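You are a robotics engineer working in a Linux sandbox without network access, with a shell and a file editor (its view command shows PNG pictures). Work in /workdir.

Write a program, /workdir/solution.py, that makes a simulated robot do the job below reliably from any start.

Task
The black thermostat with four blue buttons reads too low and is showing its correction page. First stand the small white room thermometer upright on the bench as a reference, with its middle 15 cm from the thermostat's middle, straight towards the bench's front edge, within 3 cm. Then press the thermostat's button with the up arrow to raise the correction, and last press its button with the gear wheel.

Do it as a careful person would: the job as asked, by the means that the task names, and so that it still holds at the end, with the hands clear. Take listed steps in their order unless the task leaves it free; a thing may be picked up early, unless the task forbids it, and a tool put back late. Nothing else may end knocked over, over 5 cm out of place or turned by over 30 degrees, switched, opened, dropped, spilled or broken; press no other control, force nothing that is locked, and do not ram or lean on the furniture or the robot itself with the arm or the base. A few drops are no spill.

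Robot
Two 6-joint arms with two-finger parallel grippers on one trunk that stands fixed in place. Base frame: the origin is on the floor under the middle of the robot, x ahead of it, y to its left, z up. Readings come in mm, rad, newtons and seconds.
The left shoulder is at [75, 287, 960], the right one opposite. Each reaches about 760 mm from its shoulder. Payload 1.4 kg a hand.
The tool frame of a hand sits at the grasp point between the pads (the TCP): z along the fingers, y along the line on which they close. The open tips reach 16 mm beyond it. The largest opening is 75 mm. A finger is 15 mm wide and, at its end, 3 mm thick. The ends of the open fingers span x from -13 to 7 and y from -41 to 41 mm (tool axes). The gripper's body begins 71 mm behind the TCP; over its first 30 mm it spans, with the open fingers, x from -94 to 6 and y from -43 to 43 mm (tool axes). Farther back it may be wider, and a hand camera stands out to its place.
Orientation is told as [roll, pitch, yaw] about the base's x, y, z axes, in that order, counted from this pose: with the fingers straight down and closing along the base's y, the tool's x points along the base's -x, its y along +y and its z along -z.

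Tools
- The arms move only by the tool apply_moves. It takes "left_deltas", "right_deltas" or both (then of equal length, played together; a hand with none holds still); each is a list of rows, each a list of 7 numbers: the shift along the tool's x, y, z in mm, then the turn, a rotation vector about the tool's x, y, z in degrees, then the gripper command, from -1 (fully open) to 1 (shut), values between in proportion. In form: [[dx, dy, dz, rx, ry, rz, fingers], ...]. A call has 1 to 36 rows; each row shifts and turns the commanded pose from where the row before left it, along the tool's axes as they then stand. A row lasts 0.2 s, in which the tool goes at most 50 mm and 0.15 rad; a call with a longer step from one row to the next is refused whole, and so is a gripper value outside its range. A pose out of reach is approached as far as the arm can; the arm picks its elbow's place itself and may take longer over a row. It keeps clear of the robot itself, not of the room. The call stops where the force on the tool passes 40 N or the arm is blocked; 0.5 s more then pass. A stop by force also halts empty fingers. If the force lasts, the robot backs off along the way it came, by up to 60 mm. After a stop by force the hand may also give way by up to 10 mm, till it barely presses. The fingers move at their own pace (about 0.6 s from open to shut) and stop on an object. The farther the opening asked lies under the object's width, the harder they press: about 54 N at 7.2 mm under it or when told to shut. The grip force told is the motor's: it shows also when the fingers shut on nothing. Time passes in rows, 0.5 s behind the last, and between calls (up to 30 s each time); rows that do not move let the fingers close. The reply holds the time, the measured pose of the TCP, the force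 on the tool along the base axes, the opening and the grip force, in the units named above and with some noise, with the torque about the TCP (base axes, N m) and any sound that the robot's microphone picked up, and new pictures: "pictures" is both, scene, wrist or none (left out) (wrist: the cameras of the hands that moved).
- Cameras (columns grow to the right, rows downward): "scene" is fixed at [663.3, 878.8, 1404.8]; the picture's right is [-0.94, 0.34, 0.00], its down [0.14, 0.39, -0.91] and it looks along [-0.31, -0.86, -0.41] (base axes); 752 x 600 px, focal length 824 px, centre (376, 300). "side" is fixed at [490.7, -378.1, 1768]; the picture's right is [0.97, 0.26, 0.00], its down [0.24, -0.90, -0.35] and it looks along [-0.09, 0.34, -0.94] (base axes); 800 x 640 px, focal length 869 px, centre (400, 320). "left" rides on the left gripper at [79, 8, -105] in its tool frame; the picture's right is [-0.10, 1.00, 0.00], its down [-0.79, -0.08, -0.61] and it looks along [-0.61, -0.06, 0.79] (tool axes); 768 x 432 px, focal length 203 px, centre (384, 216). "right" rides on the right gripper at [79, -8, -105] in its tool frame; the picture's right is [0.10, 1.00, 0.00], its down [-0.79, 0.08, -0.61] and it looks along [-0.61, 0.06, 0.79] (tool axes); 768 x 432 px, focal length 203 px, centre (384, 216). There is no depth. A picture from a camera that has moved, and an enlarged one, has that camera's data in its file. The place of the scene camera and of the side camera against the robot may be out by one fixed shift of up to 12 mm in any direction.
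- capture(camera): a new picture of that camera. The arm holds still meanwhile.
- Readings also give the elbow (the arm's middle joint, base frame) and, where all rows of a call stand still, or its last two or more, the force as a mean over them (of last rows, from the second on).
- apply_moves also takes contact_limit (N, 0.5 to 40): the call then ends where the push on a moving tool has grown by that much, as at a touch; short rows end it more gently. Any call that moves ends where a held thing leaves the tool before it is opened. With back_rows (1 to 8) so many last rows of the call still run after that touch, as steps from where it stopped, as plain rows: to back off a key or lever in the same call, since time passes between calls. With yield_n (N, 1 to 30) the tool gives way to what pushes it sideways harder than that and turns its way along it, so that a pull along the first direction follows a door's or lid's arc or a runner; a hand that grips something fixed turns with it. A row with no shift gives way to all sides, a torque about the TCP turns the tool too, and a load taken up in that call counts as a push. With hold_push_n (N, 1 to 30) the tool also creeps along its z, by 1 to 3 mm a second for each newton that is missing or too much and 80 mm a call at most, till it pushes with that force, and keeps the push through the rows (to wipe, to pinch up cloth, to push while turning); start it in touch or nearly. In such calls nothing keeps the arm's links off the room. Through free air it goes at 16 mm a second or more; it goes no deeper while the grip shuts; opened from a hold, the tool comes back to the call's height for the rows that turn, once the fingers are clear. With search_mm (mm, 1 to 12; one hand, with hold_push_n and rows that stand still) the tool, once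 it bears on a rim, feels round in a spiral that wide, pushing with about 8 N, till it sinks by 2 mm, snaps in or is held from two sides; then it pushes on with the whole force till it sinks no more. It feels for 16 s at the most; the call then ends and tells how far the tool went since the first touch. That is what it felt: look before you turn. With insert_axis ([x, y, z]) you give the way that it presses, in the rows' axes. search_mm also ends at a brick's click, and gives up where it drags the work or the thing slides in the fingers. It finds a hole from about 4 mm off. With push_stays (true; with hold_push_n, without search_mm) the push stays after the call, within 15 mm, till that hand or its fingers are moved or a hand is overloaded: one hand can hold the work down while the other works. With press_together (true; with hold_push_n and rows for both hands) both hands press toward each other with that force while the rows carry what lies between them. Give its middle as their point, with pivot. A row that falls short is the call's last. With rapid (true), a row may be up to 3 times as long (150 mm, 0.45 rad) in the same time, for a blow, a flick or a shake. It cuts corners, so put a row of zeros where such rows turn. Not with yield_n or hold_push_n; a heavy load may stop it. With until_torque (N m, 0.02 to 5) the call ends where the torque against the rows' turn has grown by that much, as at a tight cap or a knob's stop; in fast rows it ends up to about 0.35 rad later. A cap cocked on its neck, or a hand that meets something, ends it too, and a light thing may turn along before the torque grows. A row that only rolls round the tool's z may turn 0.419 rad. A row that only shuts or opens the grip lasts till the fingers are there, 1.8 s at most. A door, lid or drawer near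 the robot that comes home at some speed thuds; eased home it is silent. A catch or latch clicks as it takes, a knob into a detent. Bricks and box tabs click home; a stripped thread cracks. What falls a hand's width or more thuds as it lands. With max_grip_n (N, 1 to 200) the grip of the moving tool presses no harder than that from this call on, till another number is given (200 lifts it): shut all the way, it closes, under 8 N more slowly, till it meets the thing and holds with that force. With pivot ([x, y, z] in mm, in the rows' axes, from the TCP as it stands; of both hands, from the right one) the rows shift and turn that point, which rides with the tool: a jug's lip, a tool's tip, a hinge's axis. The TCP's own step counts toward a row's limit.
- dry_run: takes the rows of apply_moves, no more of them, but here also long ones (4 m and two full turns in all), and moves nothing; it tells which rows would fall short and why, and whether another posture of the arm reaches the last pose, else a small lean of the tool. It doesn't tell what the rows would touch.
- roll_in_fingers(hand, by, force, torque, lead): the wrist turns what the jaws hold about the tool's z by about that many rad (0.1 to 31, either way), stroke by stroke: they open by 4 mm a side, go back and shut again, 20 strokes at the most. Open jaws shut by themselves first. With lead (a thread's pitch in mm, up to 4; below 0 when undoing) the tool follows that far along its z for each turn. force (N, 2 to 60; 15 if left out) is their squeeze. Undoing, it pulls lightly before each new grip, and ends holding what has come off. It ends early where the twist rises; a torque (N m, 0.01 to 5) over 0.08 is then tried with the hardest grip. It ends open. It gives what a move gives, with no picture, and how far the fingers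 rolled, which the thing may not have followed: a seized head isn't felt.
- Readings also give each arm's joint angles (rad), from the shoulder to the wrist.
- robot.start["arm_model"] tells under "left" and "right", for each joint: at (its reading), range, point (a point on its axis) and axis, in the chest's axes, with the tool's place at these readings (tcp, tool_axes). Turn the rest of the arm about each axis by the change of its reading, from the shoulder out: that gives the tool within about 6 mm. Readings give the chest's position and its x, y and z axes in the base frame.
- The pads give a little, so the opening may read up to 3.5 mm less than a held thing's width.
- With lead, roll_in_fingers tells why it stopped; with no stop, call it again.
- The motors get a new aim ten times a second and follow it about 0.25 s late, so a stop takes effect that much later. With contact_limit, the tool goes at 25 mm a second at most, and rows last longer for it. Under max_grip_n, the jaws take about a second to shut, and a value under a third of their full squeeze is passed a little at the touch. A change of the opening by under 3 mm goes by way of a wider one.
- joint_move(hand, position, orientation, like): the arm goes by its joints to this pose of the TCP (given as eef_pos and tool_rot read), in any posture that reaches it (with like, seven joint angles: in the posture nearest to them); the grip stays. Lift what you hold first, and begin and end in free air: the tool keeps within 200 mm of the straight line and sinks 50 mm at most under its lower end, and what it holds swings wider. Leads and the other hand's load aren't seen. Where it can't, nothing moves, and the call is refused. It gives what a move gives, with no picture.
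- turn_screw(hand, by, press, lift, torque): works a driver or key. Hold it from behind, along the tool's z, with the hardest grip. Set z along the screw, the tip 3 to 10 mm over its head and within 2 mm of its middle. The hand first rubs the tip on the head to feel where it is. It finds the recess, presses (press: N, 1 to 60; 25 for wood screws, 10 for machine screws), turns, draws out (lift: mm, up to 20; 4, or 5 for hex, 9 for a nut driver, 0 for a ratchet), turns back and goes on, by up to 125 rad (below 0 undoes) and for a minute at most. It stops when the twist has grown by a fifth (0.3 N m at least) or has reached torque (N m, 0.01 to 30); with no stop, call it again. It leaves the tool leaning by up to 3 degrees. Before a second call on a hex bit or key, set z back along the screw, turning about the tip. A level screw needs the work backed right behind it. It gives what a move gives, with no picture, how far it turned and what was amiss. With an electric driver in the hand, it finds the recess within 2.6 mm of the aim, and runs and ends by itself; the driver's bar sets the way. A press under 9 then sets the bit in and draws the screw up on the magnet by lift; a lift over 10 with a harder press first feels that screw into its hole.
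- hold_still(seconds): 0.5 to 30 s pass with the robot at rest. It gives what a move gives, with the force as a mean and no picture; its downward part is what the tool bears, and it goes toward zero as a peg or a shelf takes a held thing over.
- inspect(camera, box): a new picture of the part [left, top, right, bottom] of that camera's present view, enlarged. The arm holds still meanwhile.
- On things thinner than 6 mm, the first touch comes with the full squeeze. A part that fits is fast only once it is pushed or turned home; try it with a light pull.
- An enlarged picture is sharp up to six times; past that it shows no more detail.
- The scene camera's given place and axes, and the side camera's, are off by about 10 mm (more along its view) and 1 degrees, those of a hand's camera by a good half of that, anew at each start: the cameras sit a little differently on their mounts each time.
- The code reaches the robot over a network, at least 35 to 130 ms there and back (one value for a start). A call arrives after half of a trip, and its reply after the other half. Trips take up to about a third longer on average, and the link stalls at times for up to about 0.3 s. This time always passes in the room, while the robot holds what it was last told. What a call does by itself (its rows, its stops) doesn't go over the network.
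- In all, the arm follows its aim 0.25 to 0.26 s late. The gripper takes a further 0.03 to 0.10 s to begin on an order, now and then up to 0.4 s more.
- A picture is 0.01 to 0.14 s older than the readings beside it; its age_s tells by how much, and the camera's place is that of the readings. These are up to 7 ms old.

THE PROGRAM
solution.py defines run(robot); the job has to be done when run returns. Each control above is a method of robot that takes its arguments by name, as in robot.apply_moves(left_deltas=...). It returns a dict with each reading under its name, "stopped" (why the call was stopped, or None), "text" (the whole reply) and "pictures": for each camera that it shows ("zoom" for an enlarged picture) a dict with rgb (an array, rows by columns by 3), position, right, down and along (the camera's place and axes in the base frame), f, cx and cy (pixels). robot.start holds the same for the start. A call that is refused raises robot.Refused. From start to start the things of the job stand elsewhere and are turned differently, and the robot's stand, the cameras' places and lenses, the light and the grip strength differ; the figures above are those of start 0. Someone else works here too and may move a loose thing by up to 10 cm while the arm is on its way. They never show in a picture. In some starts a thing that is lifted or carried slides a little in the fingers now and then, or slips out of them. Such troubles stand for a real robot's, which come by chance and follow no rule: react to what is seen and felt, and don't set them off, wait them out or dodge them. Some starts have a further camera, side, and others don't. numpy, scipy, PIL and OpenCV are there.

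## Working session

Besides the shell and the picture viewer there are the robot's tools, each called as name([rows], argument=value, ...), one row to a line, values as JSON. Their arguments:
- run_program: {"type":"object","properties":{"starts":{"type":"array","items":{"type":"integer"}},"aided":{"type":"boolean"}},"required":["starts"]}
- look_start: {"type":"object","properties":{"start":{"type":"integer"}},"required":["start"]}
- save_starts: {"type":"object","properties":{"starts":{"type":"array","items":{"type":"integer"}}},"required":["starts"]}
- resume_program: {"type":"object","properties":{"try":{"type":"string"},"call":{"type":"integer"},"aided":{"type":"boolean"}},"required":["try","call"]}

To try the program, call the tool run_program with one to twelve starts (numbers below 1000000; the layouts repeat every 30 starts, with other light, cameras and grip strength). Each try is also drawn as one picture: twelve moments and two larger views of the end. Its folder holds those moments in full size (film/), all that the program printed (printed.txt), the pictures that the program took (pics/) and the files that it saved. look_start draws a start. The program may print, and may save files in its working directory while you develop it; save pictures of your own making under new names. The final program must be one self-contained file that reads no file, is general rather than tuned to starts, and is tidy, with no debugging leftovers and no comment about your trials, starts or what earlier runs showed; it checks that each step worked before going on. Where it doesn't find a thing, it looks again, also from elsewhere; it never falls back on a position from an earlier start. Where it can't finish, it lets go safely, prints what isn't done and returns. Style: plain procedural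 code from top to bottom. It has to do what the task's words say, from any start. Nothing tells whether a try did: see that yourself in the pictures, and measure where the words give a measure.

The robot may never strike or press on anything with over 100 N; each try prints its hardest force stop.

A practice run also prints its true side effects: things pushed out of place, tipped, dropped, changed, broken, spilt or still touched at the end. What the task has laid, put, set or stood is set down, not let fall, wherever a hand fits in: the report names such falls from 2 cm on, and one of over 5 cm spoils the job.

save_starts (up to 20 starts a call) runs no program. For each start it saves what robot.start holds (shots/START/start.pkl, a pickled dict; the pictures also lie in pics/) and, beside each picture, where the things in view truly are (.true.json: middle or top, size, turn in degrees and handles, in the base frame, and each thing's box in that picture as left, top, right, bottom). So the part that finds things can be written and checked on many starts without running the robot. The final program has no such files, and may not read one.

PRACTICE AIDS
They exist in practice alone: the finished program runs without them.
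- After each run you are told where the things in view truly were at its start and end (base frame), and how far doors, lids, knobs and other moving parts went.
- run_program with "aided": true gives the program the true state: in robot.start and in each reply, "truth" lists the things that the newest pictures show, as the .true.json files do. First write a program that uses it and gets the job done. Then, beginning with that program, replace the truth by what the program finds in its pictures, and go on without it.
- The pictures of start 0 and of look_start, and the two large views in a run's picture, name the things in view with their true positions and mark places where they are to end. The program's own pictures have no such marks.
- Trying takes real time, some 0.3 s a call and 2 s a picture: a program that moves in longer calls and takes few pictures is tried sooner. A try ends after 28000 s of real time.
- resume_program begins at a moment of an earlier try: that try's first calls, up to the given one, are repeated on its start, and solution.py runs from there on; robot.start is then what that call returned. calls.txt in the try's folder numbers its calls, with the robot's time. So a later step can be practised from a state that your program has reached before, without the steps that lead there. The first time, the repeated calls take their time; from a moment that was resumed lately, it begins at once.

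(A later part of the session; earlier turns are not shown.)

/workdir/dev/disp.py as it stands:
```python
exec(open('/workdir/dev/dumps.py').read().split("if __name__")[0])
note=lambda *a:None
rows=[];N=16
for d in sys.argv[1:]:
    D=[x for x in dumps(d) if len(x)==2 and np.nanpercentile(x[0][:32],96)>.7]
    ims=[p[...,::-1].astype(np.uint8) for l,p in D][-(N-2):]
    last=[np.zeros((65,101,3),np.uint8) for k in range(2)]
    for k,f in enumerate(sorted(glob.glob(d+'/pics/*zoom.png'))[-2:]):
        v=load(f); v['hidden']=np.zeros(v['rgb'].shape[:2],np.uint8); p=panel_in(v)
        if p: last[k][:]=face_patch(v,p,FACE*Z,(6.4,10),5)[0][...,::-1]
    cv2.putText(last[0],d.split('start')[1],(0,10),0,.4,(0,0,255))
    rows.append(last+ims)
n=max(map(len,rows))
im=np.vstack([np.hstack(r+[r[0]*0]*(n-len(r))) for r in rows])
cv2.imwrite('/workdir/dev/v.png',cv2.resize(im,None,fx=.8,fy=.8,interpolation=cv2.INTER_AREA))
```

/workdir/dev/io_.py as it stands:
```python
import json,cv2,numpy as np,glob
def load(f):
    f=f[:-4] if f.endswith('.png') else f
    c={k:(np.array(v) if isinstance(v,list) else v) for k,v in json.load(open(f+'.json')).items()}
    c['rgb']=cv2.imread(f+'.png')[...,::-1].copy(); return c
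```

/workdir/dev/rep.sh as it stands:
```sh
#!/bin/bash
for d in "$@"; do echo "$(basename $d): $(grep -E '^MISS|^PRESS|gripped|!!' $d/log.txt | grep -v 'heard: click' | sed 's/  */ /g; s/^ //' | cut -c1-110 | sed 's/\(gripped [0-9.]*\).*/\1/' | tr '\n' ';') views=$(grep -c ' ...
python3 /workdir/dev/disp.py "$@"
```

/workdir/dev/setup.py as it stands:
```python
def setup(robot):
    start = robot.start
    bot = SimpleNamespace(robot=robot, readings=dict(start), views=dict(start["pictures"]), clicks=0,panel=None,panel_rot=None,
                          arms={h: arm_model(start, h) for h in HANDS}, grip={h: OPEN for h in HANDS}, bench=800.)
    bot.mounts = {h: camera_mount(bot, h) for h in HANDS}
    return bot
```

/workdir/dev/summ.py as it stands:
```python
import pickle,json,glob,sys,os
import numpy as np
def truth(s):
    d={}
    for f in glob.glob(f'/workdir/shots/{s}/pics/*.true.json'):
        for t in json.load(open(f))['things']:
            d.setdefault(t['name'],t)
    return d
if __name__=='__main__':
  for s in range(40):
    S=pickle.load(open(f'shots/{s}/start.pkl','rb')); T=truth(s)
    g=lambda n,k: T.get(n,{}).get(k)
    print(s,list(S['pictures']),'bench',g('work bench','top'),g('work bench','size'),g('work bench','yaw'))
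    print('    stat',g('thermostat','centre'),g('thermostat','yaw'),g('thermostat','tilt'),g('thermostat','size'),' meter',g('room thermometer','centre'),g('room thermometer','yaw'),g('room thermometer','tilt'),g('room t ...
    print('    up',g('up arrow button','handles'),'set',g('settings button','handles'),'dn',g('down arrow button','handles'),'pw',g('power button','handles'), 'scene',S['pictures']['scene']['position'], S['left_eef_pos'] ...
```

```bash
cd /workdir; cat src/60_carry.py src/70_press.py src/90_run.py
```

```text
# ---------------------------------------------------------------- carrying

def route_for(start, goal, panel):
    """Points along a low way for the gripped thermometer that keeps clear of the thermostat."""
    beside = panel.pos[1] + 170 * np.sign(start[1] - panel.pos[1])
    start_gap = gap_to(start[None], panel, THERMOSTAT_BOXES)
    for bends in ([], [(goal[0], start[1])], [(start[0], beside), (goal[0], beside)]):
        knots = np.array([start[:2], *bends, goal[:2]])
        lengths = np.r_[0, np.cumsum(np.linalg.norm(np.diff(knots, axis=0), axis=1) + 1e-6)]
        marks = np.linspace(0, lengths[-1], max(7, int(lengths[-1] / 45) + 2))
        route = np.stack([*(np.interp(marks, lengths, k) for k in knots.T), np.linspace(start[2], goal[2], len(marks))], 1)
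        if gap_to(route, panel, THERMOSTAT_BOXES) > min(60, start_gap - 3):
            break
    return route


def way_in(rot):
    """The offset from which the open fingers come to the thermometer.

    It is longer for a slanting hand, whose camera hangs too low to see the top from close by.
    """
    return unit(Z - rot[..., 2]) * (70 + 80 * np.maximum(-rot[..., 2, :1], 0))


def carry_plan(bot, meter, goal, favoured):
    """The hand, its hold across the thermometer's thickness and the turn on the way, or None.

    Where the arm can't reach a square hold, it comes in twisted and the pads square the thing up.
    """
    route = route_for(meter.pos + GRIP_HEIGHT * Z, goal + GRIP_HEIGHT * Z, bot.panel)
    flip, twist, tilt, spin = grid((0, 180), (0, -18, 18, -32, 32), range(-40, 51, 10), range(-160, 161, 20))
    holds = turn(np.outer(flip + twist, Z)) @ turn(np.outer(tilt, -Y)) @ TOOL_DOWN
    last = len(route) - 1
    stations = [(0, 0, 0, 75), (0, 0, 1, 75), (last, 0, 0, 75), (last, 0, 0.7, 75)]
    stations += [(k, CARRY_HEIGHT, 0, 22) for k in range(1, last)]
    plans = []
    for hand in HANDS:
        room, gap = np.full(len(holds), 0.35), np.full(len(holds), 30.0)
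        for k, lift, back, width in stations:
            left = np.flatnonzero((room > 0.08) & (gap > 6))
            if not len(left):
                break
            same = np.stack([flip + twist + spin * k / last, tilt], 1)[left].round(6)
            _, first, spread = np.unique(same, axis=0, return_index=True, return_inverse=True)
            rots = turn(np.outer(heading(meter) + spin[left[first]] * k / last, Z)) @ holds[left[first]]
            pos = route[k] + lift * Z + back * way_in(rots)
            points = placed(hand_points(width), pos, rots)
            above = points[:, 8:, 2].min(1) - (route[k, 2] - GRIP_HEIGHT) - 12
            gap[left] = np.minimum(gap[left], np.minimum(above, gap_to(points, bot.panel, THERMOSTAT_BOXES))[spread.ravel()])
            room[left] = np.minimum(room[left], inverse(bot.arms[hand], pos, rots)[1][spread.ravel()])
        score = 4 * room + gap / 40 - np.abs(tilt) - 1.5 * np.abs(twist) - 0.15 * np.abs(spin) + 0.5 * (hand == favoured)
        score[(room <= 0.08) | (gap <= 6)] = -np.inf
        best = score.argmax()
        note("  carry", hand, score[best].round(2), np.degrees([twist[best], tilt[best], spin[best]]), room[best].round(2), gap[best].round())  # DEBUG
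        if np.isfinite(score[best]):
            plans.append(SimpleNamespace(score=score[best], hand=hand, hold=holds[best], spin=spin[best], goal=goal))
    return max(plans, key=lambda plan: plan.score, default=None)


def next_leg(bot, meter, goal, favoured):
    """A plan to the goal or, where no hand reaches both ends, to a place on the way."""
    stops = [goal] + [np.array([goal[0], y, goal[2]]) for y in (0, (goal[1] + meter.pos[1]) / 2, meter.pos[1])]
    return first_found(carry_plan(bot, meter, stop, favoured) for stop in stops
                       if stop is goal or np.linalg.norm(stop - meter.pos) > 60)


def reach_round(bot, plan, meter):
    """Brings the open fingers round the thermometer, looking on the way; gives its pose or None."""
    hand, rot = plan.hand, meter.rot @ plan.hold
    if not swing(bot, hand, meter.pos + GRIP_HEIGHT * Z + way_in(rot), rot):
        return None
    for back in (0.55, 0, 0, 0, None):
        pos, now_rot = tool_pose(bot, hand)
        sees_top = (pos + now_rot @ bot.mounts[hand].pos - meter.pos)[2] > KEY_TOP + 25
        seen = follow_meter(bot, hand, meter) if sees_top else meter
        if seen is None:
            return None
        twist = (heading(seen) - heading(meter) + np.pi / 2) % np.pi - np.pi / 2
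        if abs(twist) > 0.3 or np.linalg.norm(seen.pos - meter.pos) > 45:
            return None
        meter = SimpleNamespace(pos=seen.pos, rot=turn(Z * twist) @ meter.rot)
        grip, rot = meter.pos + GRIP_HEIGHT * Z, meter.rot @ plan.hold
        off = (grip - pos) @ meter.rot
        note("  round", back, off, np.degrees(turn_between(now_rot, rot)))  # DEBUG
        if (np.abs(off) < [7, 2.5, 6]).all() and np.linalg.norm(turn_between(now_rot, rot)) < 0.08:
            return meter
        if back is None:
            return meter if (np.abs(off) < [12, 6, 10]).all() else None
        way = way_in(rot)
        in_line = grip + way * max((pos - grip) @ way / (way @ way), back)
        if gap_to(placed(hand_points(75.0), grip, rot), bot.panel, THERMOSTAT_BOXES) == 0:
            return None
        if not move(bot, hand, grip + back * way, rot, via=[(in_line, rot)], step=10.0, within=3.0):
            return None


def is_holding(bot, hand):
    return 15 < bot.readings[hand + "_width"] < 30


def set_down(bot, hand, spot):
    """Lowers the held thermometer in small steps until the bench stops it."""
    stalls = 0
    for _ in range(30):
        pos, rot = tool_pose(bot, hand)
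        if stalls:
            ran = play(bot, hand, [4 * stroke(bot, hand, JOINT_GIVE), STILL])
        else:
            ran = go(bot, hand, [(pos + np.clip(0.4 * flat(spot - pos), -1.5, 1.5) - 3 * Z, rot)], 10.0)
        stalls = stalls + 1 if pos[2] - tool_pose(bot, hand)[0][2] < 1.0 else 0
        note("   down", (tool_pose(bot, hand)[0] - spot), stalls, force(bot, hand))  # DEBUG
        if not ran or not is_holding(bot, hand) or pos[2] < spot[2] - 18:
            return
        if stalls >= (3 if pos[2] < spot[2] + 12 else 6):
            return


def back_off(bot, hand):
    """Draws the open fingers away from the thermometer and lifts them over it."""
    pos, rot = tool_pose(bot, hand)
    if pos[2] < bot.bench + GRIP_HEIGHT + 50:
        go(bot, hand, [(pos + 0.7 * way_in(rot), rot)], 10.0)
    rise(bot, hand, 30)


def let_go(bot, hand, spot):
    """Stands the thermometer on the bench if the hand still has it, opens and draws away."""
    if is_holding(bot, hand):
        set_down(bot, hand, spot)
    set_grip(bot, hand, OPEN)
    back_off(bot, hand)


def carry(bot, hand, start, goal, spin):
    """Grips the thermometer that the fingers are round, takes it from start to goal and lets go."""
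    set_grip(bot, hand, SHUT, max_grip_n=GRIP_FORCE)
    play(bot, hand, [STILL] * 4)
    note("  gripped", bot.readings[hand + "_width"], bot.readings[hand + "_grasp_force"], tool_pose(bot, hand)[0])  # DEBUG
    pos, rot = tool_pose(bot, hand)
    spot = flat(goal + turn(Z * spin) @ (pos - start)) + pos * Z
    route = route_for(pos, spot, bot.panel)
    for point, share in zip(route, np.linspace(0, 1, len(route))):
        pose = point + CARRY_HEIGHT * Z, turn(Z * spin * share) @ rot
        ran = is_holding(bot, hand) and (move(bot, hand, *pose, step=10.0) if share in (0, 1) else go(bot, hand, [pose], 14.0))
        note("  way", tool_pose(bot, hand)[0] - point, bot.readings[hand + "_width"], ran)  # DEBUG
        if not ran:
            spot = flat(tool_pose(bot, hand)[0]) + pos * Z
            break
    let_go(bot, hand, spot)


def view_meter(bot, hand, meter):
    """Sees the thermometer with a hand's camera from above where it was; gives its pose or None."""
    for distance in (240, 330):
        if bring_into_view(bot, hand, meter.pos + corners((-40, 40), (-40, 40), (0, 60)), distance):
            found = find_meter(bot, hand, flat(meter.pos) + bot.bench * Z, 180)
            if found is not None:
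                return found
    return None


def way_to_goal(bot, meter):
    return flat(goal_of(bot.panel) - middle_of(bot, meter))


def move_meter(bot, meter, shift):
    """Carries the thermometer to the goal, or by a measured `shift`; gives its expected pose or None."""
    plan = next_leg(bot, meter, goal_of(bot.panel), bot.hand)
    if plan is None:
        return None
    hand = plan.hand
    if shift is None:
        survey(bot, hand)
    if shift is None or hand != bot.hand:
        take_up(bot, hand)
        meter = view_meter(bot, hand, meter)
        plan = meter and next_leg(bot, meter, goal_of(bot.panel), hand)
        if plan is None or plan.hand != hand:
            return plan and meter
    meter = reach_round(bot, plan, meter)
    if meter is None:
        back_off(bot, hand)
        return None
    spin, middle = turn(Z * plan.spin), middle_of(bot, meter)
    goal = plan.goal if shift is None else middle + shift
    carry(bot, hand, middle, goal, plan.spin)
    bot.back, bot.carries = spin @ bot.back, bot.carries + 1
    return SimpleNamespace(pos=flat(goal + spin @ (meter.pos - middle)) + bot.bench * Z, rot=spin @ meter.rot)


def stand_meter(bot, meter):
    """Sees that the thermometer stands in its place, and carries it there until it does.

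    `meter` is its last checked pose, if any. The check is made by the hand on the goal's side,
    whose camera can look straight down on it. Gives its pose, or None on failure.
    """
    allowed = 18.0 if meter else 7.0
    for _ in range(12):
        meter, shift = meter or search_meter(bot), None
        if meter is None:
            return None
        if np.linalg.norm(way_to_goal(bot, meter)) < 60:
            hand = HANDS[int(goal_of(bot.panel)[1] < 0)]
            meter = find_meter(bot, hand, goal_of(bot.panel), 120) if survey(bot, hand) else None
            if meter is None:
                continue
            shift = way_to_goal(bot, meter)
            note("MISS", -shift, ang(meter)[:2], np.round(meter.rot[:, 1] @ bot.back))  # DEBUG
            if np.linalg.norm(shift) < allowed:
                return meter
            allowed = min(allowed + 2, 18.0)
        meter = move_meter(bot, meter, shift)
    return None
# ---------------------------------------------------------------- pressing

def touch_point(down):
    """The point of the shut fingers that touches first, for a direction in the tool frame."""
    return TIP + TIP_BULGE * down + Y * TIP_INSET * np.tanh(8 * down[..., 1:2])


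def press_plan(bot, button, meter, hands):
    """The hand and orientation that put a corner of the fingertips on a button, in good view."""
    panel = bot.panel
    target = panel.pos + panel.rot @ BUTTONS[button]
    up = panel.rot[:, 2]
    face = placed(corners((-8, 0, 8), np.linspace(-28, 28, 9), (FACE,)), panel.pos, panel.rot)
    plans = []
    for hand in hands:
        bearing, lean, roll = grid(range(-40, 41, 10), range(15, 66, 4), range(-110, 111, 10))
        rots = leaning(bearing + bearing_of(bot, hand, target), lean, roll)
        rots = rots[np.abs(-up @ rots[..., 0].T - 0.37) < 0.13]
        down = -up @ rots
        pos = target - np.einsum("nij,nj->ni", rots, touch_point(down))
        mount = bot.mounts[hand].pos
        steepness = -down @ unit(mount - TIP)
        sights = (face - pos[:, None]) @ rots - mount
        crossing = mount + sights * (TIP[0] - mount[0]) / sights[..., :1]
        covered = (np.abs(crossing[..., 1]) < 4 + 0.3 * (TIP[2] - crossing[..., 2])) & (crossing[..., 2] < TIP[2])
        points = placed(hand_points(0.0)[8:], pos, rots)
        gap = np.minimum(gap_to(points, panel, THERMOSTAT_BOXES), gap_to(points, meter, METER_BOXES) - 18)
        room = np.minimum(inverse(bot.arms[hand], pos, rots)[1], inverse(bot.arms[hand], pos + 45 * up, rots)[1])
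        score = (steepness - 0.2 * np.abs(down[:, 1]) - 0.8 * covered.mean(1) + 1.5 * np.minimum(room, 0.3)
                 + 0.12 * (hand == bot.hand))
        score[(room < 0.1) | (gap < 7) | (steepness < 0.22)] = -np.inf
        best = score.argmax()
        note("  plan", hand, score[best].round(2), down[best].round(2), steepness[best].round(2), room[best].round(2), gap[best].round())  # DEBUG
        if np.isfinite(score[best]):
            plans.append((score[best], hand, rots[best]))
    return max(plans, key=lambda plan: plan[0])[1:] if plans else (None, None)


def over_button(bot, button, rot, height):
    """Where the TCP has to be for the fingertips to stand that high over a button."""
    up = bot.panel.rot[:, 2]
    return bot.panel.pos + bot.panel.rot @ BUTTONS[button] + height * up - rot @ touch_point(-up @ rot)


def follow_panel(bot, hand):
    """Sees the thermostat anew close to where it was; gives the view, or None if it isn't there."""
    view = zoom(bot, hand, bot.panel.pos, 48)
    panel = panel_in(view, bot.panel)
    if panel is None:
        return None
    bot.panel = panel
    return view


def aim(bot, hand, button):
    """How far beside a button the shoulder would set the fingertips down, and how high they are."""
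    pos, rot = tool_pose(bot, hand)
    off = (pos - over_button(bot, button, rot, 0)) @ bot.panel.rot
    way = rot @ stroke(bot, hand, SHOULDER_ALONE)[:3] @ bot.panel.rot
    return flat(off - way * np.clip(off[2], 0, HOVER) / way[2]), off[2]


def line_up(bot, hand, button, rot):
    """Steers the fingertips down a funnel until they all but touch a button; tells whether they do.

    Play in the shoulder lets the hand dip when it is drawn in, so the room for a sideways step
    shrinks with the height.
    """
    clicks, pushed = bot.clicks, 0.0
    for _ in range(45):
        if bot.clicks > clicks or follow_panel(bot, hand) is None:
            return False
        off, height = aim(bot, hand, button)
        miss = np.linalg.norm(off)
        note("   off", off[:2], height.round(1))  # DEBUG
        if height < HOVER + 3 and miss < (1.8 if pushed else 1.1):
            if height < 1.9 or (height < 3 and pushed > 5):
                return True
            step = np.clip(0.5 * height, 1.2, 2.6)
            pushed = 1e-3 + (pushed + step) * (height < 3)
            if not play(bot, hand, [stroke(bot, hand, SHOULDER_ALONE) * step / 2] * 2):
                return False
            continue
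        pushed = 0.0
        pos, now_rot = tool_pose(bot, hand)
        wanted = HOVER + np.clip(2.5 * (miss - 1.0), 0, 24)
        climb = np.clip(wanted - height, -max(3.0, 0.55 * (height - HOVER)), 8.0)
        aside = -off * min(0.85, max(height + climb - 3, 0) / (2.3 * miss + 1e-6) if height < 20 else 1)
        next_rot = rot if height > 20 else now_rot
        goal = pos + bot.panel.rot @ (aside + climb * Z) + (now_rot - next_rot) @ TIP
        if inverse(bot.arms[hand], goal, next_rot)[1][0] < 0.04 or not go(bot, hand, [(goal, next_rot)], 8.0):
            return False
    return False


def tap(bot, hand):
    """One firm push and straight back, too brief to count as holding the button.

    Each soft joint is wound up by just what a downward force needs, so the fingertips don't skid.
    """
    push, lift = TAP_DEPTH * stroke(bot, hand, JOINT_GIVE), -stroke(bot, hand, SHOULDER_ALONE)
    if not play(bot, hand, [push, STILL, 20 * lift - push, 15 * lift, STILL], rapid=True):
        rise(bot, hand, 20)


def read_display(bot, hand):
    """The display's lit strokes as a map from 0 to 1, taken while its blinking line is on, or None."""
    for _ in range(7):
        view = follow_panel(bot, hand)
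        if view is None:
            return None
        patch, seen = face_patch(view, bot.panel, FACE * Z, (6.4, 10), 5)
        strokes = cv2.morphologyEx(cv2.GaussianBlur(patch[..., 0], (0, 0), 0.8), cv2.MORPH_TOPHAT, np.ones((11, 11)))
        lit = np.where(seen, strokes / max(np.percentile(strokes[33:], 95), 20), np.nan)
        dump(lit, patch)  # DEBUG
        note("  seen", seen.mean().round(2))  # DEBUG
        if seen.mean() < 0.9:
            return None
        if np.nanpercentile(lit[:32], 96) > 0.7:
            bot.displays.append(lit)
            return lit
        time.sleep(0.2)
    return None


def differs(before, after, button):
    """Whether the line that a button changes (the value, or the page's name) shows other strokes."""
    line = slice(0, 32) if button == "up" else slice(33, None)
    count = 0
    for old, new in ((before, after), (after, before)):
        near = cv2.dilate(np.nan_to_num(old, nan=1.0), np.ones((3, 3)))
        count += ((np.nan_to_num(new) > 0.7) & (near < 0.3))[line].sum()
    note("  changed", count)  # DEBUG
    return count > 16


def has_answered(bot, hand, button):
    """Whether the display is unlike every earlier reading or, where it can't be read, a click came.

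    One reading is not enough to compare with, since the same text shows in more than one weight.
    """
    shown = read_display(bot, hand)
    dump(button[0], shown, bot.clicks)  # DEBUG
    if shown is None or not bot.before:
        return bot.clicks > 0
    return all(differs(old, shown, button) for old in bot.before)


def take_position(bot, button, meter):
    """Brings shut fingertips high over a button; gives the hand and its orientation, or None."""
    hand, rot = press_plan(bot, button, meter, HANDS)
    if hand is not None and (hand != bot.hand or not bot.mounts[hand].known):
        if not (survey(bot, hand) and bot.mounts[hand].known):
            return None
        hand, rot = press_plan(bot, button, meter, [hand])
    if hand is None:
        return None
    set_grip(bot, hand, SHUT)
    if not swing(bot, hand, over_button(bot, button, rot, 45), rot):
        return None
    if follow_panel(bot, hand) is None:
        return None
    note_panel(bot, hand, bot.panel)
    return (hand, rot) if np.linalg.norm(way_to_goal(bot, meter)) < 45 else None


def press(bot, button, meter):
    """One try at a button, with no tap if the thermostat has answered by then; tells whether it has."""
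    position = take_position(bot, button, meter)
    if position is None:
        return False
    hand, rot = position
    if bot.before is None:
        read_display(bot, hand)
        bot.before, bot.clicks = list(bot.displays), 0
    elif has_answered(bot, hand, button):
        return True
    if line_up(bot, hand, button, rot) and not has_answered(bot, hand, button):
        note("TAP")  # DEBUG
        tap(bot, hand)
    else:
        rise(bot, hand, 25)
    answered = has_answered(bot, hand, button)
    note("PRESS", button, bot.clicks, answered)  # DEBUG
    rise(bot, hand, 25)
    return answered
# ---------------------------------------------------------------- the job

def do_job(bot, undone):
    """Does the steps in their order, and strikes each from `undone` once it is seen to have worked.

    The thermometer's place is checked before every press and at the end.
    """
    if search_panel(bot) is None:
        return
    meter = None
    for _ in range(12):
        carries = bot.carries
        undone.add("stand")
        meter = stand_meter(bot, meter)
        if meter is None:
            return
        undone.remove("stand")
        if not undone:
            return
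        if bot.carries > carries and "up" not in undone:
            undone.add("up")
            bot.before = None
        button = "up" if "up" in undone else "gear"
        if press(bot, button, meter):
            undone.remove(button)
            bot.before = None


def clear_hands(bot):
    """Sets down whatever a hand still holds and draws both hands back."""
    for hand in HANDS:
        if is_holding(bot, hand):
            let_go(bot, hand, flat(tool_pose(bot, hand)[0]) + (bot.bench + GRIP_HEIGHT) * Z)
        park(bot, hand)


def run(robot):
    start = robot.start
    bot = SimpleNamespace(robot=robot, readings=dict(start), views=dict(start["pictures"]),
                          arms={hand: arm_model(start, hand) for hand in HANDS},
                          grip={hand: OPEN for hand in HANDS}, hand=None, carries=0, back=np.zeros(3),
                          bench=start["chest position"][2] - BENCH_BELOW_CHEST, panel=None, panel_rot=None,
                          displays=[], before=None, clicks=0)
    bot.mounts = {hand: camera_mount(bot, hand) for hand in HANDS}
    undone = set(STEPS)
    try:
        do_job(bot, undone)
    except robot.Refused as refusal:
        print("The robot refused a call:", refusal)
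    clear_hands(bot)
    for step, words in STEPS.items():
        print("Not done:" if step in undone else "Done:", words)
    for cam in fixed_cameras(bot): zoom(bot, cam, bot.panel.pos, 50)  # DEBUG
```

```bash
cd /workdir; bash dev/rep.sh runs/045_*; cat runs/045_start13/log.txt | cut -c1-160 | head -150
```

```text
045_start13: gripped 21.6;MISS [ 1.69 -4.31 -0. ] [0. 0.] -1.0;PRESS up 1 True;MISS [ 1.7 -4.6 -0. ] [0. 0.] -1.0;PRESS gear 1 True;MISS [-21.62 -2.14 -0. ] [0. 0.] -1.0;gripped 21.6;MISS [22.61 5.11 -0. ] [0. 0.] -1.0;MISS [22.89 -4.66 -0. ] [0. 0.] -1.0;gripped 21.6;MISS [ 1.11 -1.04 -0. ] [0. 0.] -1.0; views=8 off=24 seen=1.0
045_start15: gripped 21.9;MISS [-0.93 2.15 0. ] [0. 0.] -1.0;PRESS up 2 True;MISS [-0.61 4.44 -0. ] [0. 0.] -1.0;PRESS gear 1 True;MISS [-0.28 2.86 -0. ] [0. 0.] -1.0; views=5 off=21 seen=1.0
045_start16: gripped 21.6;MISS [ 2.09 -4.74 -0. ] [0. 0.] -1.0;PRESS up 1 True;MISS [ 2.2 -4.94 -0. ] [0. 0.] -1.0;PRESS gear 1 True;MISS [ 2.13 -4.5 -0. ] [0. 0.] -1.0; views=5 off=13 seen=1.0
045_start18: gripped 21.8;MISS [ 1.12 1.42 -0. ] [0. 0.] 1.0;PRESS up 2 True;MISS [-0.23 0.59 -0. ] [0. 0.] 1.0;PRESS gear 1 True;MISS [ 0.55 1.04 -0. ] [0. 0.] 1.0; views=5 off=24 seen=1.0
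045_start23: gripped 21.7;MISS [ 2.89 -1.95 -0. ] [0. 0.] 1.0;PRESS up 0 True;MISS [ 2.04 0.21 -0. ] [0. 0.] 1.0;PRESS gear 1 True;MISS [ 1.75 -2.04 -0. ] [0. 0.] 1.0; views=5 off=34 seen=1.0
045_start53: gripped 21.7;MISS [-6.01 -3.71 0. ] [0. 0.] 1.0;gripped 21.7;MISS [ 1.31 0.68 -0. ] [0. 0.] 1.0;PRESS up 1 True;MISS [1.13 1.57 0. ] [0. 0.] 1.0;PRESS gear 0 True;MISS [ 1.32 0.96 -0. ] [0. 0.] 1.0; views=6 off=18 seen=0.93
  panel 0.71
PANEL side [682.18  76.73 856.8 ] [ 2.35  2.4  -5.34] goal [521.3   87.39 799.8 ]
  meter 1.0 0.82 [ 533.05 -121.19  784.09] [  0.64  -0.46 129.85]
  meter 0.92 0.68 [ 555.3  -144.02  802.49] [  1.52   1.79 126.27]
  BACK [ 0.81  0.59 -0.03]
  carry left 0.74 [ 0. 50.  0.] 0.32 14.0
  carry right 0.42 [18. 40. 60.] 0.28 25.0
  offset left [-3.47 -0.49  1.05] 0.32
  offset left [-3.47 -0.49  1.05] 0.32
  view left 1.0 [ 0.46 -0.28 -0.84] 0.36 [495.89  63.65 990.95]
  panel 0.7
PANEL side [682.2   76.74 856.8 ] [ 2.26  2.59 -5.34] goal [521.01  87.1  799.8 ]
  panel 0.98
  bend left [1.52 4.15 6.08]
PANEL left [680.12  73.35 860.44] [ 2.26  2.59 -5.34] goal [518.93  83.71 803.44]
  view left 1.0 [ 0.14 -0.62 -0.77] 0.26 [486.68 -78.39 940.13]
  meter 1.0 0.95 [ 531.25 -130.17  806.35] [ -1.29   0.18 130.14]
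  BACK [0.76 0.64 0.02]
  carry left 1.38 [ 0. 50.  0.] 0.35 14.0
  carry right 0.49 [18. 40. 60.] 0.3 25.0
  meter 1.0 0.87 [ 527.85 -133.67  814.84] [  2.5    0.42 127.01]
  round 0.55 [ -54.51   -1.5  -112.22] [ 0.16  0.3  -3.15]
  meter 0.96 0.82 [ 528.   -134.88  814.64] [  1.68   0.39 126.61]
  round 0 [-31.95   0.52 -61.49] [-0.34 -0.4  -0.09]
  round 0 [ 1.18 -0.17 -0.79] [0.06 0.17 0.11]
  gripped 21.6 22.7 [ 530.1 -135.3  852. ]
  way [-0.9  0.9 20.7] 21.6 True
  way [-1.93 -3.01 27.  ] 21.6 True
  way [ 0.74 -2.93 24.5 ] 21.6 True
  way [ 0.71  2.36 24.9 ] 21.6 True
  way [ 0.87 -0.15 23.9 ] 21.6 True
  way [-0.46 -0.57 24.2 ] 21.6 True
  way [-0.29 -0.68 25.4 ] 21.6 True
   down [-0.19  0.12 24.9 ] 1 [ 3.6 -1.8 -0.7]
   down [-1.19  0.42 23.1 ] 0 [ 1.8 -0.9 -1.6]
   down [-1.09  0.52 22.9 ] 1 [-0.3 -0.3  0.3]
   down [-2.19  0.72 21.4 ] 0 [ 0.7 -0.2 -0.1]
   down [-2.39  0.52 19.8 ] 0 [-2.9  0.6  0.4]
   down [-3.19  1.22 12.8 ] 0 [-4.3  0.4 -0.1]
   down [-2.29  0.82  9.8 ] 0 [-3.5  1.2  0. ]
   down [-1.09  0.62  7.7 ] 0 [-3.8  0.7  0.9]
   down [-0.59 -0.08  5.3 ] 0 [-4.1  1.  -0.2]
   down [ 0.91 -0.38  4.1 ] 0 [-2.2 -0.2  0.8]
   down [ 2.21 -0.78  1.5 ] 0 [-1.1  0.2  0.9]
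   down [ 2.31 -1.18  0.5 ] 0 [ 0.3 -0.4  2.2]
   down [ 2.61 -0.88 -1.3 ] 0 [ 0.5 -0.2  1.3]
   down [ 4.21 -1.98 -1.3 ] 1 [0.3 0.2 3.1]
   down [ 4.61 -1.58 -1.5 ] 2 [ 0.4 -0.8  2.1]
   down [ 4.61 -1.68 -1.8 ] 3 [-0.5 -0.4  3.3]
  view left 1.0 [ 0.46 -0.28 -0.84] 0.4 [493.48  60.66 994.59]
  panel 0.71
PANEL side [681.78  75.61 860.44] [ 2.34  2.44 -5.34] goal [520.85  86.23 803.44]
  panel 0.92
  panel 0.95
  bend left [1.14 4.37 6.04]
PANEL left [680.66  73.81 861.97] [ 2.34  2.44 -5.34] goal [519.73  84.43 804.97]
  meter 0.99 0.88 [516.01  77.56 803.59] [  0.77  -1.51 130.07]
MISS [ 1.69 -4.31 -0.  ] [0. 0.] -1.0
  plan left 0.72 [0.25 0.77 0.59] 0.33 0.31 8.0
  plan right -inf [0.24 0.18 0.95] 0.68 -1.0 19.0
  panel 0.96
  bend left [-4.86 -0.94  6.44]
PANEL left [687.66  85.85 873.96] [ 2.34  2.44 -5.34] goal [526.73  96.46 816.96]
  panel 0.96
  seen 1.0
  panel 0.96
   off [ -7.68 -14.58] 31.7
  panel 0.96
   off [ 2.38 -2.23] 33.6
  panel 0.97
   off [-0.13 -1.  ] 19.8
  panel 0.97
   off [0.36 0.01] 13.2
  panel 0.97
   off [0.29 0.02] 8.3
  panel 0.97
   off [-0.62  0.71] 4.8
  panel 0.97
   off [-0.87  0.54] 0.9
  panel 0.97
  seen 1.0
  changed 0
TAP
  !! 103.8 heard: click
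  panel 0.97
  seen 1.0
  changed 347
PRESS up 1 True
  view left 1.0 [ 0.39 -0.38 -0.84] 0.28 [ 498.65   93.25 1010.3 ]
  panel 0.73
PANEL side [680.25  71.21 873.96] [ 2.33  2.51 -5.32] goal [519.23  81.76 816.96]
  panel 0.29
  panel 0.98
  bend left [2.37 3.89 5.33]
PANEL left [679.88  74.63 861.45] [ 2.33  2.51 -5.32] goal [518.87  85.18 804.45]
  meter 1.0 0.89 [516.34  79.17 801.88] [ -0.83  -1.58 129.53]
  BACK [0.77 0.64 0.01]
MISS [ 1.7 -4.6 -0. ] [0. 0.] -1.0
  plan left 0.77 [ 0.29 -0.76  0.58] 0.39 0.3 8.0
  plan right -inf [0.25 0.18 0.95] 0.68 -1.0 18.0
  panel 0.96
  bend left [3.1  3.17 5.51]
PANEL left [681.09  78.45 870.04] [ 2.33  2.51 -5.32] goal [520.07  89.   813.04]
  panel 0.97
  seen 1.0
  panel 0.96
   off [ 2.57 -5.69] 39.4
  panel 0.97
   off [ 1.85 -1.02] 23.9
  panel 0.97
   off [ 0.56 -0.17] 15.5
  panel 0.98
   off [0.27 0.01] 10.7
  panel 0.97
   off [0.51 0.  ] 8.1
  panel 0.97
   off [1.04 2.43] 4.2
  panel 0.97
   off [0.16 2.98] 3.1
  panel 0.97
   off [-0.29  3.4 ] 6.2
  panel 0.97
   off [1.66 1.45] 14.5
  panel 0.97
   off [ 0.84 -0.08] 13.3
  panel 0.98
   off [-0.8   0.44] 8.6
  panel 0.97
   off [-1.16  0.44] 6.5
  panel 0.95
   off [-1.61  0.55] 4.4
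  panel 0.96
   off [-1.64  0.51] 4.3
  panel 0.97
   off [-1.63  0.17] 4.5
  panel 0.97
   off [-1.54  0.04] 4.5
  panel 0.97
   off [-1.77 -0.13] 0.9
  panel 0.97
  seen 1.0
  changed 0
TAP
  !! 150.3 heard: click
  panel 0.98
  seen 1.0
  changed 595
  changed 591
  changed 98
  changed 606
```

```bash
cd /workdir; tail -n +150 runs/045_start13/log.txt | cut -c1-160; ls runs/045_start13; cat runs/045_start13/printed.txt
```

```text
  changed 606
PRESS gear 1 True
  view left 1.0 [ 0.46 -0.28 -0.84] 0.39 [ 493.55   61.78 1005.36]
  panel 0.7
PANEL side [680.82  72.41 870.04] [ 2.33  2.45 -5.36] goal [519.87  83.   813.04]
  panel 0.86
  bend left [14.54  4.9   4.04]
PANEL left [672.54  69.61 860.64] [ 3.37 -9.08 -4.02] goal [538.29  78.57 803.64]
  meter 0.99 0.89 [509.52  72.39 803.24] [  3.05  -1.43 129.59]
MISS [-21.62  -2.14  -0.  ] [0. 0.] -1.0
  carry left 2.02 [ 0. 30.  0.] 0.35 26.0
  carry right -inf [   0.  -40. -160.] -1.0 8.0
  meter 1.0 0.82 [516.47  69.42 806.74] [  3.75   0.14 127.77]
  round 0.55 [-33.7   -5.87 -99.99] [ 0.05 -0.35 -1.97]
  meter 0.95 0.8 [517.45  69.74 807.32] [  3.38   0.33 127.17]
  round 0 [-16.54   1.91 -58.89] [-0.01  0.2  -0.56]
  meter 0.87 0.78 [520.63  72.48 807.53] [  2.52   0.04 127.61]
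  round 0 [-0.74 -2.23 -1.22] [ 0.22 -0.05  0.38]
  gripped 21.6 21.1 [519.7  71.7 844.3]
  way [ 0.3  0.  22.8] 21.6 True
  way [-0.3  -0.56 26.3 ] 21.6 True
  way [-1.01 -1.41 29.4 ] 21.6 True
  way [ 2.99 -2.37 31.2 ] 21.6 True
  way [ 0.89  0.57 24.2 ] 21.6 True
  way [-1.21  0.52 22.7 ] 21.6 True
  way [-0.22 -1.04 24.6 ] 21.6 True
   down [ 0.08 -0.14 21.7 ] 0 [-6.7  1.3 -0.5]
   down [-0.42 -0.04 20.5 ] 0 [-4.1  1.5 -0.5]
   down [ 2.08  0.36 19.3 ] 0 [ 0.2 -0.7  0.8]
   down [ 0.88  1.36 16.4 ] 0 [-0.1 -0.5  0.2]
   down [ 1.68  1.06 15.4 ] 0 [0.1 0.4 1.3]
   down [ 0.78  0.56 12.6 ] 0 [-0.4 -1.1  0.8]
   down [0.88 0.46 9.2 ] 0 [ 0.4 -0.2  1.1]
   down [0.88 0.36 5.4 ] 0 [-0.6  0.7  1.1]
   down [ 0.78 -0.64  2.5 ] 0 [0.9 0.7 1.1]
   down [ 1.38 -1.14  0.5 ] 0 [ 2.  -1.1  3.2]
   down [ 1.68 -0.84  0.4 ] 1 [ 4.3 -1.7  2.9]
   down [ 2.08  0.36 -0.1 ] 2 [-1.5 -0.4  2.7]
   down [ 2.18  0.26 -0.3 ] 3 [3.4 0.  4.8]
  view left 1.0 [ 0.46 -0.28 -0.84] 0.37 [503.85  56.02 994.79]
  panel 0.7
PANEL side [681.85  75.32 860.64] [ 2.34  2.42 -5.36] goal [520.94  85.95 803.64]
  panel 0.93
  bend left [ -61.56   73.7  -144.89]
PANEL left [653.85  76.69 881.74] [ -2.91   2.8  176.23] goal [516.55  70.61 824.74]
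  meter 0.92 0.75 [532.97  72.37 803.77] [  1.87  -1.39 129.95]
MISS [22.61  5.11 -0.  ] [0. 0.] -1.0
  carry left 1.53 [ 0. 30.  0.] 0.35 6.0
  carry right -inf [   0.  -40. -160.] -1.0 8.0
  meter 0.94 0.79 [538.23  69.09 806.87] [  3.64   0.15 127.7 ]
  round 0.55 [ -34.59   -5.94 -100.14] [ 0.1  -0.16 -2.51]
  meter 1.0 0.79 [540.77  83.83 789.37] [ -0.33  -1.02 128.1 ]
  BACK [0.79 0.62 0.01]
  view left 1.0 [ 0.46 -0.29 -0.84] 0.38 [ 482.76   54.63 1015.89]
  panel 0.69
PANEL side [679.55  68.79 881.74] [ 2.35  2.42 -5.36] goal [518.65  79.43 824.74]
  panel 0.92
  bend left [1.1  4.28 6.05]
PANEL left [680.29  73.49 862.91] [ 2.35  2.42 -5.36] goal [519.39  84.14 805.91]
  meter 1.0 0.74 [539.81  78.97 804.32] [ -2.79  -1.28 132.38]
MISS [22.89 -4.66 -0.  ] [0. 0.] -1.0
  carry left 2.02 [ 0. 30.  0.] 0.35 26.0
  carry right -inf [   0.  -40. -160.] -1.0 8.0
  meter 1.0 0.82 [540.14  74.99 807.22] [  1.66  -0.99 128.23]
  round 0.55 [ -30.42   -4.26 -103.72] [-0.21  0.13 -4.17]
  meter 0.94 0.82 [540.98  73.37 807.43] [  1.13  -0.54 127.33]
  round 0 [-17.23   2.93 -59.88] [ 0.39 -0.13 -1.15]
  meter 0.89 0.79 [542.82  73.12 808.17] [  0.9   -0.71 126.87]
  round 0 [-1.98 -2.61  2.66] [ 0.36 -0.43 -0.51]
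  meter 0.9 0.77 [542.89  73.25 808.2 ] [  1.05  -0.3  126.77]
  round 0 [-0.25 -2.09  3.19] [ 0.16 -0.23 -0.29]
  gripped 21.6 21.6 [543.6  72.5 841.1]
  way [-1.9  1.  19.9] 21.6 True
  way [ 3.31 -0.78 28.8 ] 21.6 True
  way [-0.37  0.65 23.  ] 21.6 True
  way [ 0.44 -1.23 24.7 ] 21.6 True
  way [-0.64  0.1  23.9 ] 21.6 True
  way [ 0.67 -0.48 25.1 ] 21.6 True
  way [ 1.29 -0.06 24.2 ] 21.6 True
   down [-0.21  0.44 21.7 ] 0 [ 4.9 -1.5 -1.5]
   down [ 0.89 -0.26 21.2 ] 1 [ 5.  -1.7 -0.4]
   down [-1.21  0.64 17.5 ] 0 [ 3.1 -0.9 -1.1]
   down [-1.41  0.84 15.9 ] 0 [ 3.5  0.4 -0.7]
   down [-1.91  0.54 14.1 ] 0 [ 3.   0.1 -0.7]
   down [-0.11 -0.76 14.6 ] 1 [-0.3  0.1  0.6]
   down [-0.81  0.44 12.3 ] 0 [-1.4  0.3  0.3]
   down [-0.81 -0.46 10.8 ] 0 [-0.1 -0.1  0.4]
   down [-0.21  0.24  8.8 ] 0 [0.7 0.3 1. ]
   down [-0.71  0.64  5.5 ] 0 [-0.5  0.5  1.9]
   down [-0.21  0.14  2.8 ] 0 [0.9 0.4 0.9]
   down [-0.31 -0.46 -0.2 ] 0 [ 1.  -0.3  1.8]
   down [ 1.29 -0.26  0.1 ] 1 [-1.4  0.4  2.9]
   down [ 0.99 -0.76 -0.1 ] 2 [-0.9  0.7  2.8]
   down [ 0.89 -0.76 -0.4 ] 3 [-1.3  1.2  4.5]
  view left 1.0 [ 0.46 -0.28 -0.84] 0.39 [493.86  60.93 997.06]
  panel 0.69
PANEL side [681.6   74.62 862.91] [ 2.33  2.45 -5.36] goal [520.66  85.22 805.91]
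  panel 0.93
  bend left [1.23 4.39 5.89]
PANEL left [680.68  73.54 863.09] [ 2.33  2.45 -5.36] goal [519.73  84.14 806.09]
  meter 0.99 0.89 [515.42  80.52 804.61] [  0.8   -1.49 129.89]
MISS [ 1.11 -1.04 -0.  ] [0. 0.] -1.0
calls.txt
dump.pkl
film
film.png
log.txt
pics
printed.txt
solution.py
Done: standing the thermometer 15 cm before the thermostat
Done: pressing the up button
Done: pressing the gear button
```

View /workdir/dev/v.png

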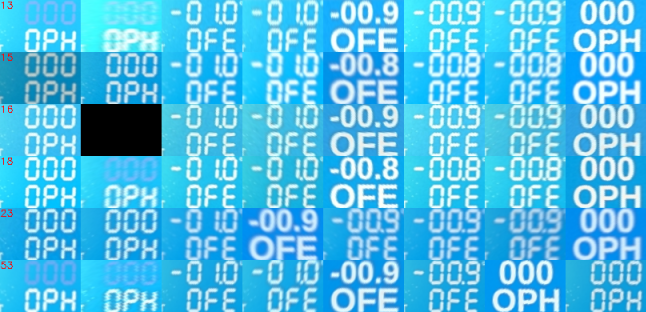

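```bash
cd /workdir; ls runs/045_start13/pics | grep png | tr '\n' ' ' | cut -c1-2500; echo; sed -n 128,185p runs/045_start13/calls.txt | cut -c1-130; cat dev/load.py
```

```text
000_left.png 000_right.png 000_scene.png 000_side.png 001_side.png 002_zoom.png 003_side.png 004_zoom.png 005_scene.png 006_zoom.png 008_zoom.png 011_zoom.png 015_side.png 016_zoom.png 017_left.png 018_zoom.png 020_left.png 021_zoom.png 025_zoom.png 031_zoom.png 073_side.png 074_zoom.png 075_left.png 076_zoom.png 077_zoom.png 078_left.png 079_zoom.png 085_zoom.png 086_zoom.png 087_zoom.png 089_zoom.png 092_zoom.png 094_zoom.png 096_zoom.png 098_zoom.png 100_zoom.png 101_zoom.png 104_zoom.png 110_side.png 111_zoom.png 112_left.png 113_zoom.png 114_zoom.png 115_left.png 116_zoom.png 121_zoom.png 122_zoom.png 123_zoom.png 125_zoom.png 128_zoom.png 130_zoom.png 132_zoom.png 134_zoom.png 136_zoom.png 139_zoom.png 141_zoom.png 143_zoom.png 145_zoom.png 147_zoom.png 149_zoom.png 151_zoom.png 154_zoom.png 156_zoom.png 158_zoom.png 159_zoom.png 161_zoom.png 166_side.png 167_zoom.png 168_left.png 169_zoom.png 170_left.png 171_zoom.png 174_zoom.png 177_zoom.png 179_zoom.png 211_side.png 212_zoom.png 213_left.png 214_zoom.png 215_left.png 216_zoom.png 219_zoom.png 221_side.png 222_zoom.png 226_side.png 227_zoom.png 228_left.png 229_zoom.png 230_left.png 231_zoom.png 234_zoom.png 236_zoom.png 239_zoom.png 241_zoom.png 274_side.png 275_zoom.png 276_left.png 277_zoom.png 278_left.png 279_zoom.png 281_zoom.png 282_zoom.png 

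128 144.0 s apply_moves
129 144.0 s inspect
130 145.1 s apply_moves
131 145.2 s inspect
132 146.2 s apply_moves
133 146.3 s inspect
134 147.3 s apply_moves
135 147.4 s inspect
136 148.4 s apply_moves
137 148.5 s inspect
138 148.6 s inspect
139 150.3 s apply_moves
140 150.4 s inspect
141 151.6 s apply_moves
142 153.2 s apply_moves
143 157.1 s apply_moves
144 157.2 s capture
145 157.3 s inspect
146 157.5 s capture
147 157.6 s inspect
148 157.7 s capture
149 158.0 s inspect
150 161.7 s apply_moves
151 162.7 s apply_moves
152 162.7 s inspect
153 166.4 s apply_moves
154 166.4 s inspect
155 170.3 s apply_moves
156 170.4 s inspect
157 175.7 s apply_moves
158 177.1 s apply_moves
159 178.5 s apply_moves
160 179.8 s apply_moves
161 180.8 s apply_moves
162 181.8 s apply_moves
163 182.8 s apply_moves
164 183.8 s apply_moves
165 184.8 s apply_moves
166 185.8 s apply_moves
167 186.8 s apply_moves
168 187.8 s apply_moves
169 188.8 s apply_moves
170 189.8 s apply_moves
171 190.8 s apply_moves
172 191.8 s apply_moves
173 192.8 s apply_moves
174 193.7 s apply_moves
175 194.7 s apply_moves
176 195.7 s apply_moves
177 196.7 s apply_moves
178 197.7 s apply_moves
179 198.7 s apply_moves
180 200.3 s apply_moves
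181 202.7 s apply_moves
182 204.1 s apply_moves
183 207.3 s apply_moves
184 207.4 s capture
185 207.5 s inspect
import glob
for f in sorted(glob.glob('/workdir/src/*.py')): exec(open(f).read())
exec(open('/workdir/dev/setup.py').read())
import pickle,sys,time
sys.path.insert(0,'/workdir/dev')
from summ import truth
from io_ import load
np.set_printoptions(suppress=True,precision=2,linewidth=160)
def shot(s):
    S=pickle.load(open(f'/workdir/shots/{s}/start.pkl','rb'))
    return setup(SimpleNamespace(start=S))
def draw_meter(view,pose,size=200):
    c=project(view,pose.pos+pose.rot@[0,0,35]); r=55*pixels_per_mm(view,pose.pos+Z*35)
    g=np.stack(np.meshgrid(*[np.linspace(-r,r,size)]*2),-1)+c
    im=sample(view['rgb'],g).copy()
    P=meter_edges((view["position"] - pose.pos) @ pose.rot)[0]
    for p in (project(view,placed(P,pose.pos,pose.rot))-c+r)/(2*r)*(size-1): cv2.circle(im,tuple(np.round(p).astype(int).tolist()),0,(255,0,0),-1)
    if hasattr(pose,'quality'): cv2.putText(im,f'{pose.quality:.2f} {pose.closeness:.2f}',(2,12),0,.4,(255,255,0))
    return im[...,::-1]
def sheet(ims,cols,name='/workdir/dev/v.png'):
    ims=ims+[ims[0]*0]*(-len(ims)%cols)
    cv2.imwrite(name,np.vstack([np.hstack(ims[i:i+cols]) for i in range(0,len(ims),cols)]))
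```

```bash
cd /workdir; python3 -c "
import cv2,numpy as np
ims=[cv2.resize(cv2.imread(f'runs/045_start13/pics/{n}_zoom.png'),(576,324)) for n in ('077','169','214','229')]
cv2.imwrite('dev/v.png',np.vstack([np.hstack(ims[:2]),np.hstack(ims[2:])]))"; cat dev/io_.py; cat dev/setup.py
```

```text
import json,cv2,numpy as np,glob
def load(f):
    f=f[:-4] if f.endswith('.png') else f
    c={k:(np.array(v) if isinstance(v,list) else v) for k,v in json.load(open(f+'.json')).items()}
    c['rgb']=cv2.imread(f+'.png')[...,::-1].copy(); return c
def setup(robot):
    start = robot.start
    bot = SimpleNamespace(robot=robot, readings=dict(start), views=dict(start["pictures"]), clicks=0,panel=None,panel_rot=None,
                          arms={h: arm_model(start, h) for h in HANDS}, grip={h: OPEN for h in HANDS}, bench=800.)
    bot.mounts = {h: camera_mount(bot, h) for h in HANDS}
    return bot
```

View /workdir/dev/v.png

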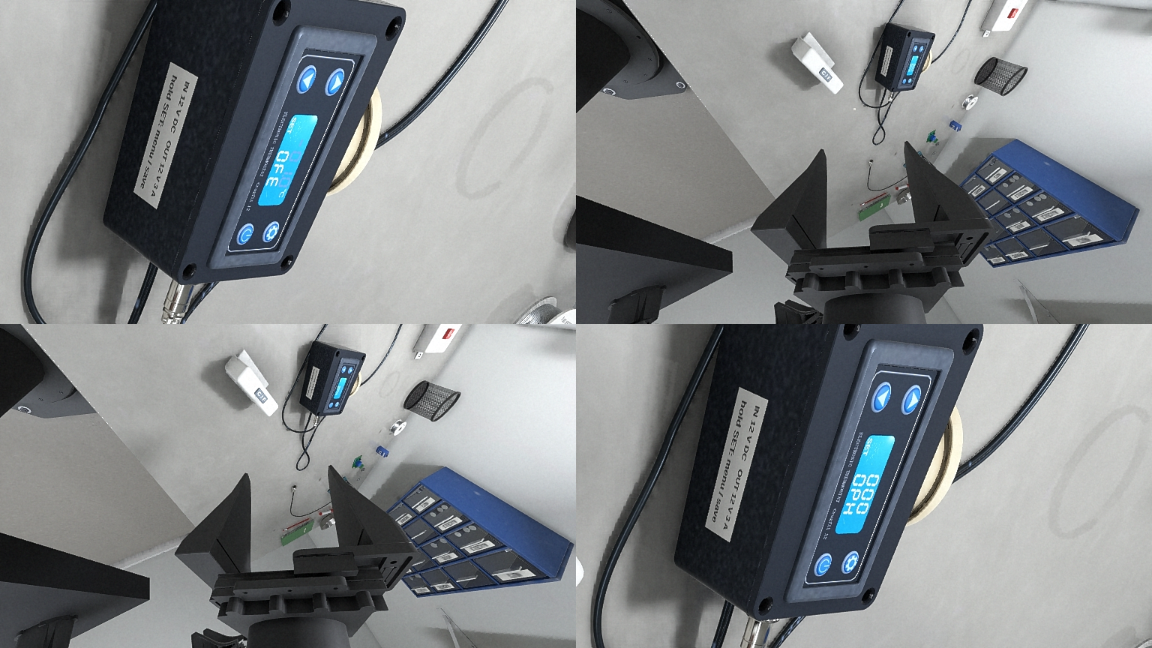

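```bash
cd /workdir; python3 - <<'E'
import glob,re,numpy as np
for d in sorted(glob.glob('runs/04[0-5]*')):
    try: L=open(d+'/log.txt').read()
    except: continue
    b=[np.linalg.norm([float(x) for x in m.split()]) for m in re.findall(r'bend \w+ \[(.*?)\]',L)]
    print(d, np.round(b,1))
E
cat dev/ed.py
```

```text
runs/044_start11 [5.2 4.8 4.7 4.8 5.4 3.8 4.2 5.4 5.1]
runs/044_start17 [1.2 2.1 2.1 1.7 2.4 2.8 1.2 0.7 1.2 0.9 1.2]
runs/044_start23 [ 7.2 10.3  7.5 10.3  7.6 10.5  7.5 10.5  7.6 10.5  7.5 10.6  7.5 10.5
  7.6 10.2  7.6 10.3  7.5 10.4  7.6 10.2  7.7 10.3]
runs/044_start26 [2.8 3.3 2.5 2.3 2.8 2.2 2.9 3.1 3. ]
runs/044_start29 [2.  2.9 1.3 3.2 4.7 5.  6.7 3.  3.1 3.1 2.5 2.8]
runs/044_start9 [5.  6.9 3.5 2.8 1.4 1.4 1.5 0.5 1.4]
runs/045_start13 [  7.5   7.5   8.1   7.    7.1  15.9 173.8   7.5   7.4]
runs/045_start15 [1.9 2.  2.5 2.  2.5 2. ]
runs/045_start16 [4.3 1.8 2.3 1.6 1.4 1.6]
runs/045_start18 [4.6 3.5 3.  3.5 2.4 3.4]
runs/045_start23 [7.1 7.4 5.3 5.6 7.5 7.3]
runs/045_start53 [6.6 6.3 6.5 5.9 6.5 6.1 6.3]
def edit(p,a,b):
    p='/workdir/src/'+p; s=open(p).read(); assert s.count(a)==1,(p,a,s.count(a)); open(p,'w').write(s.replace(a,b))
def cut(p,start,end=None,new=''):
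    p='/workdir/src/'+p; s=open(p).read(); i=s.index(start); j=s.index(end,i) if end else len(s); open(p,'w').write(s[:i]+new+s[j:])
```

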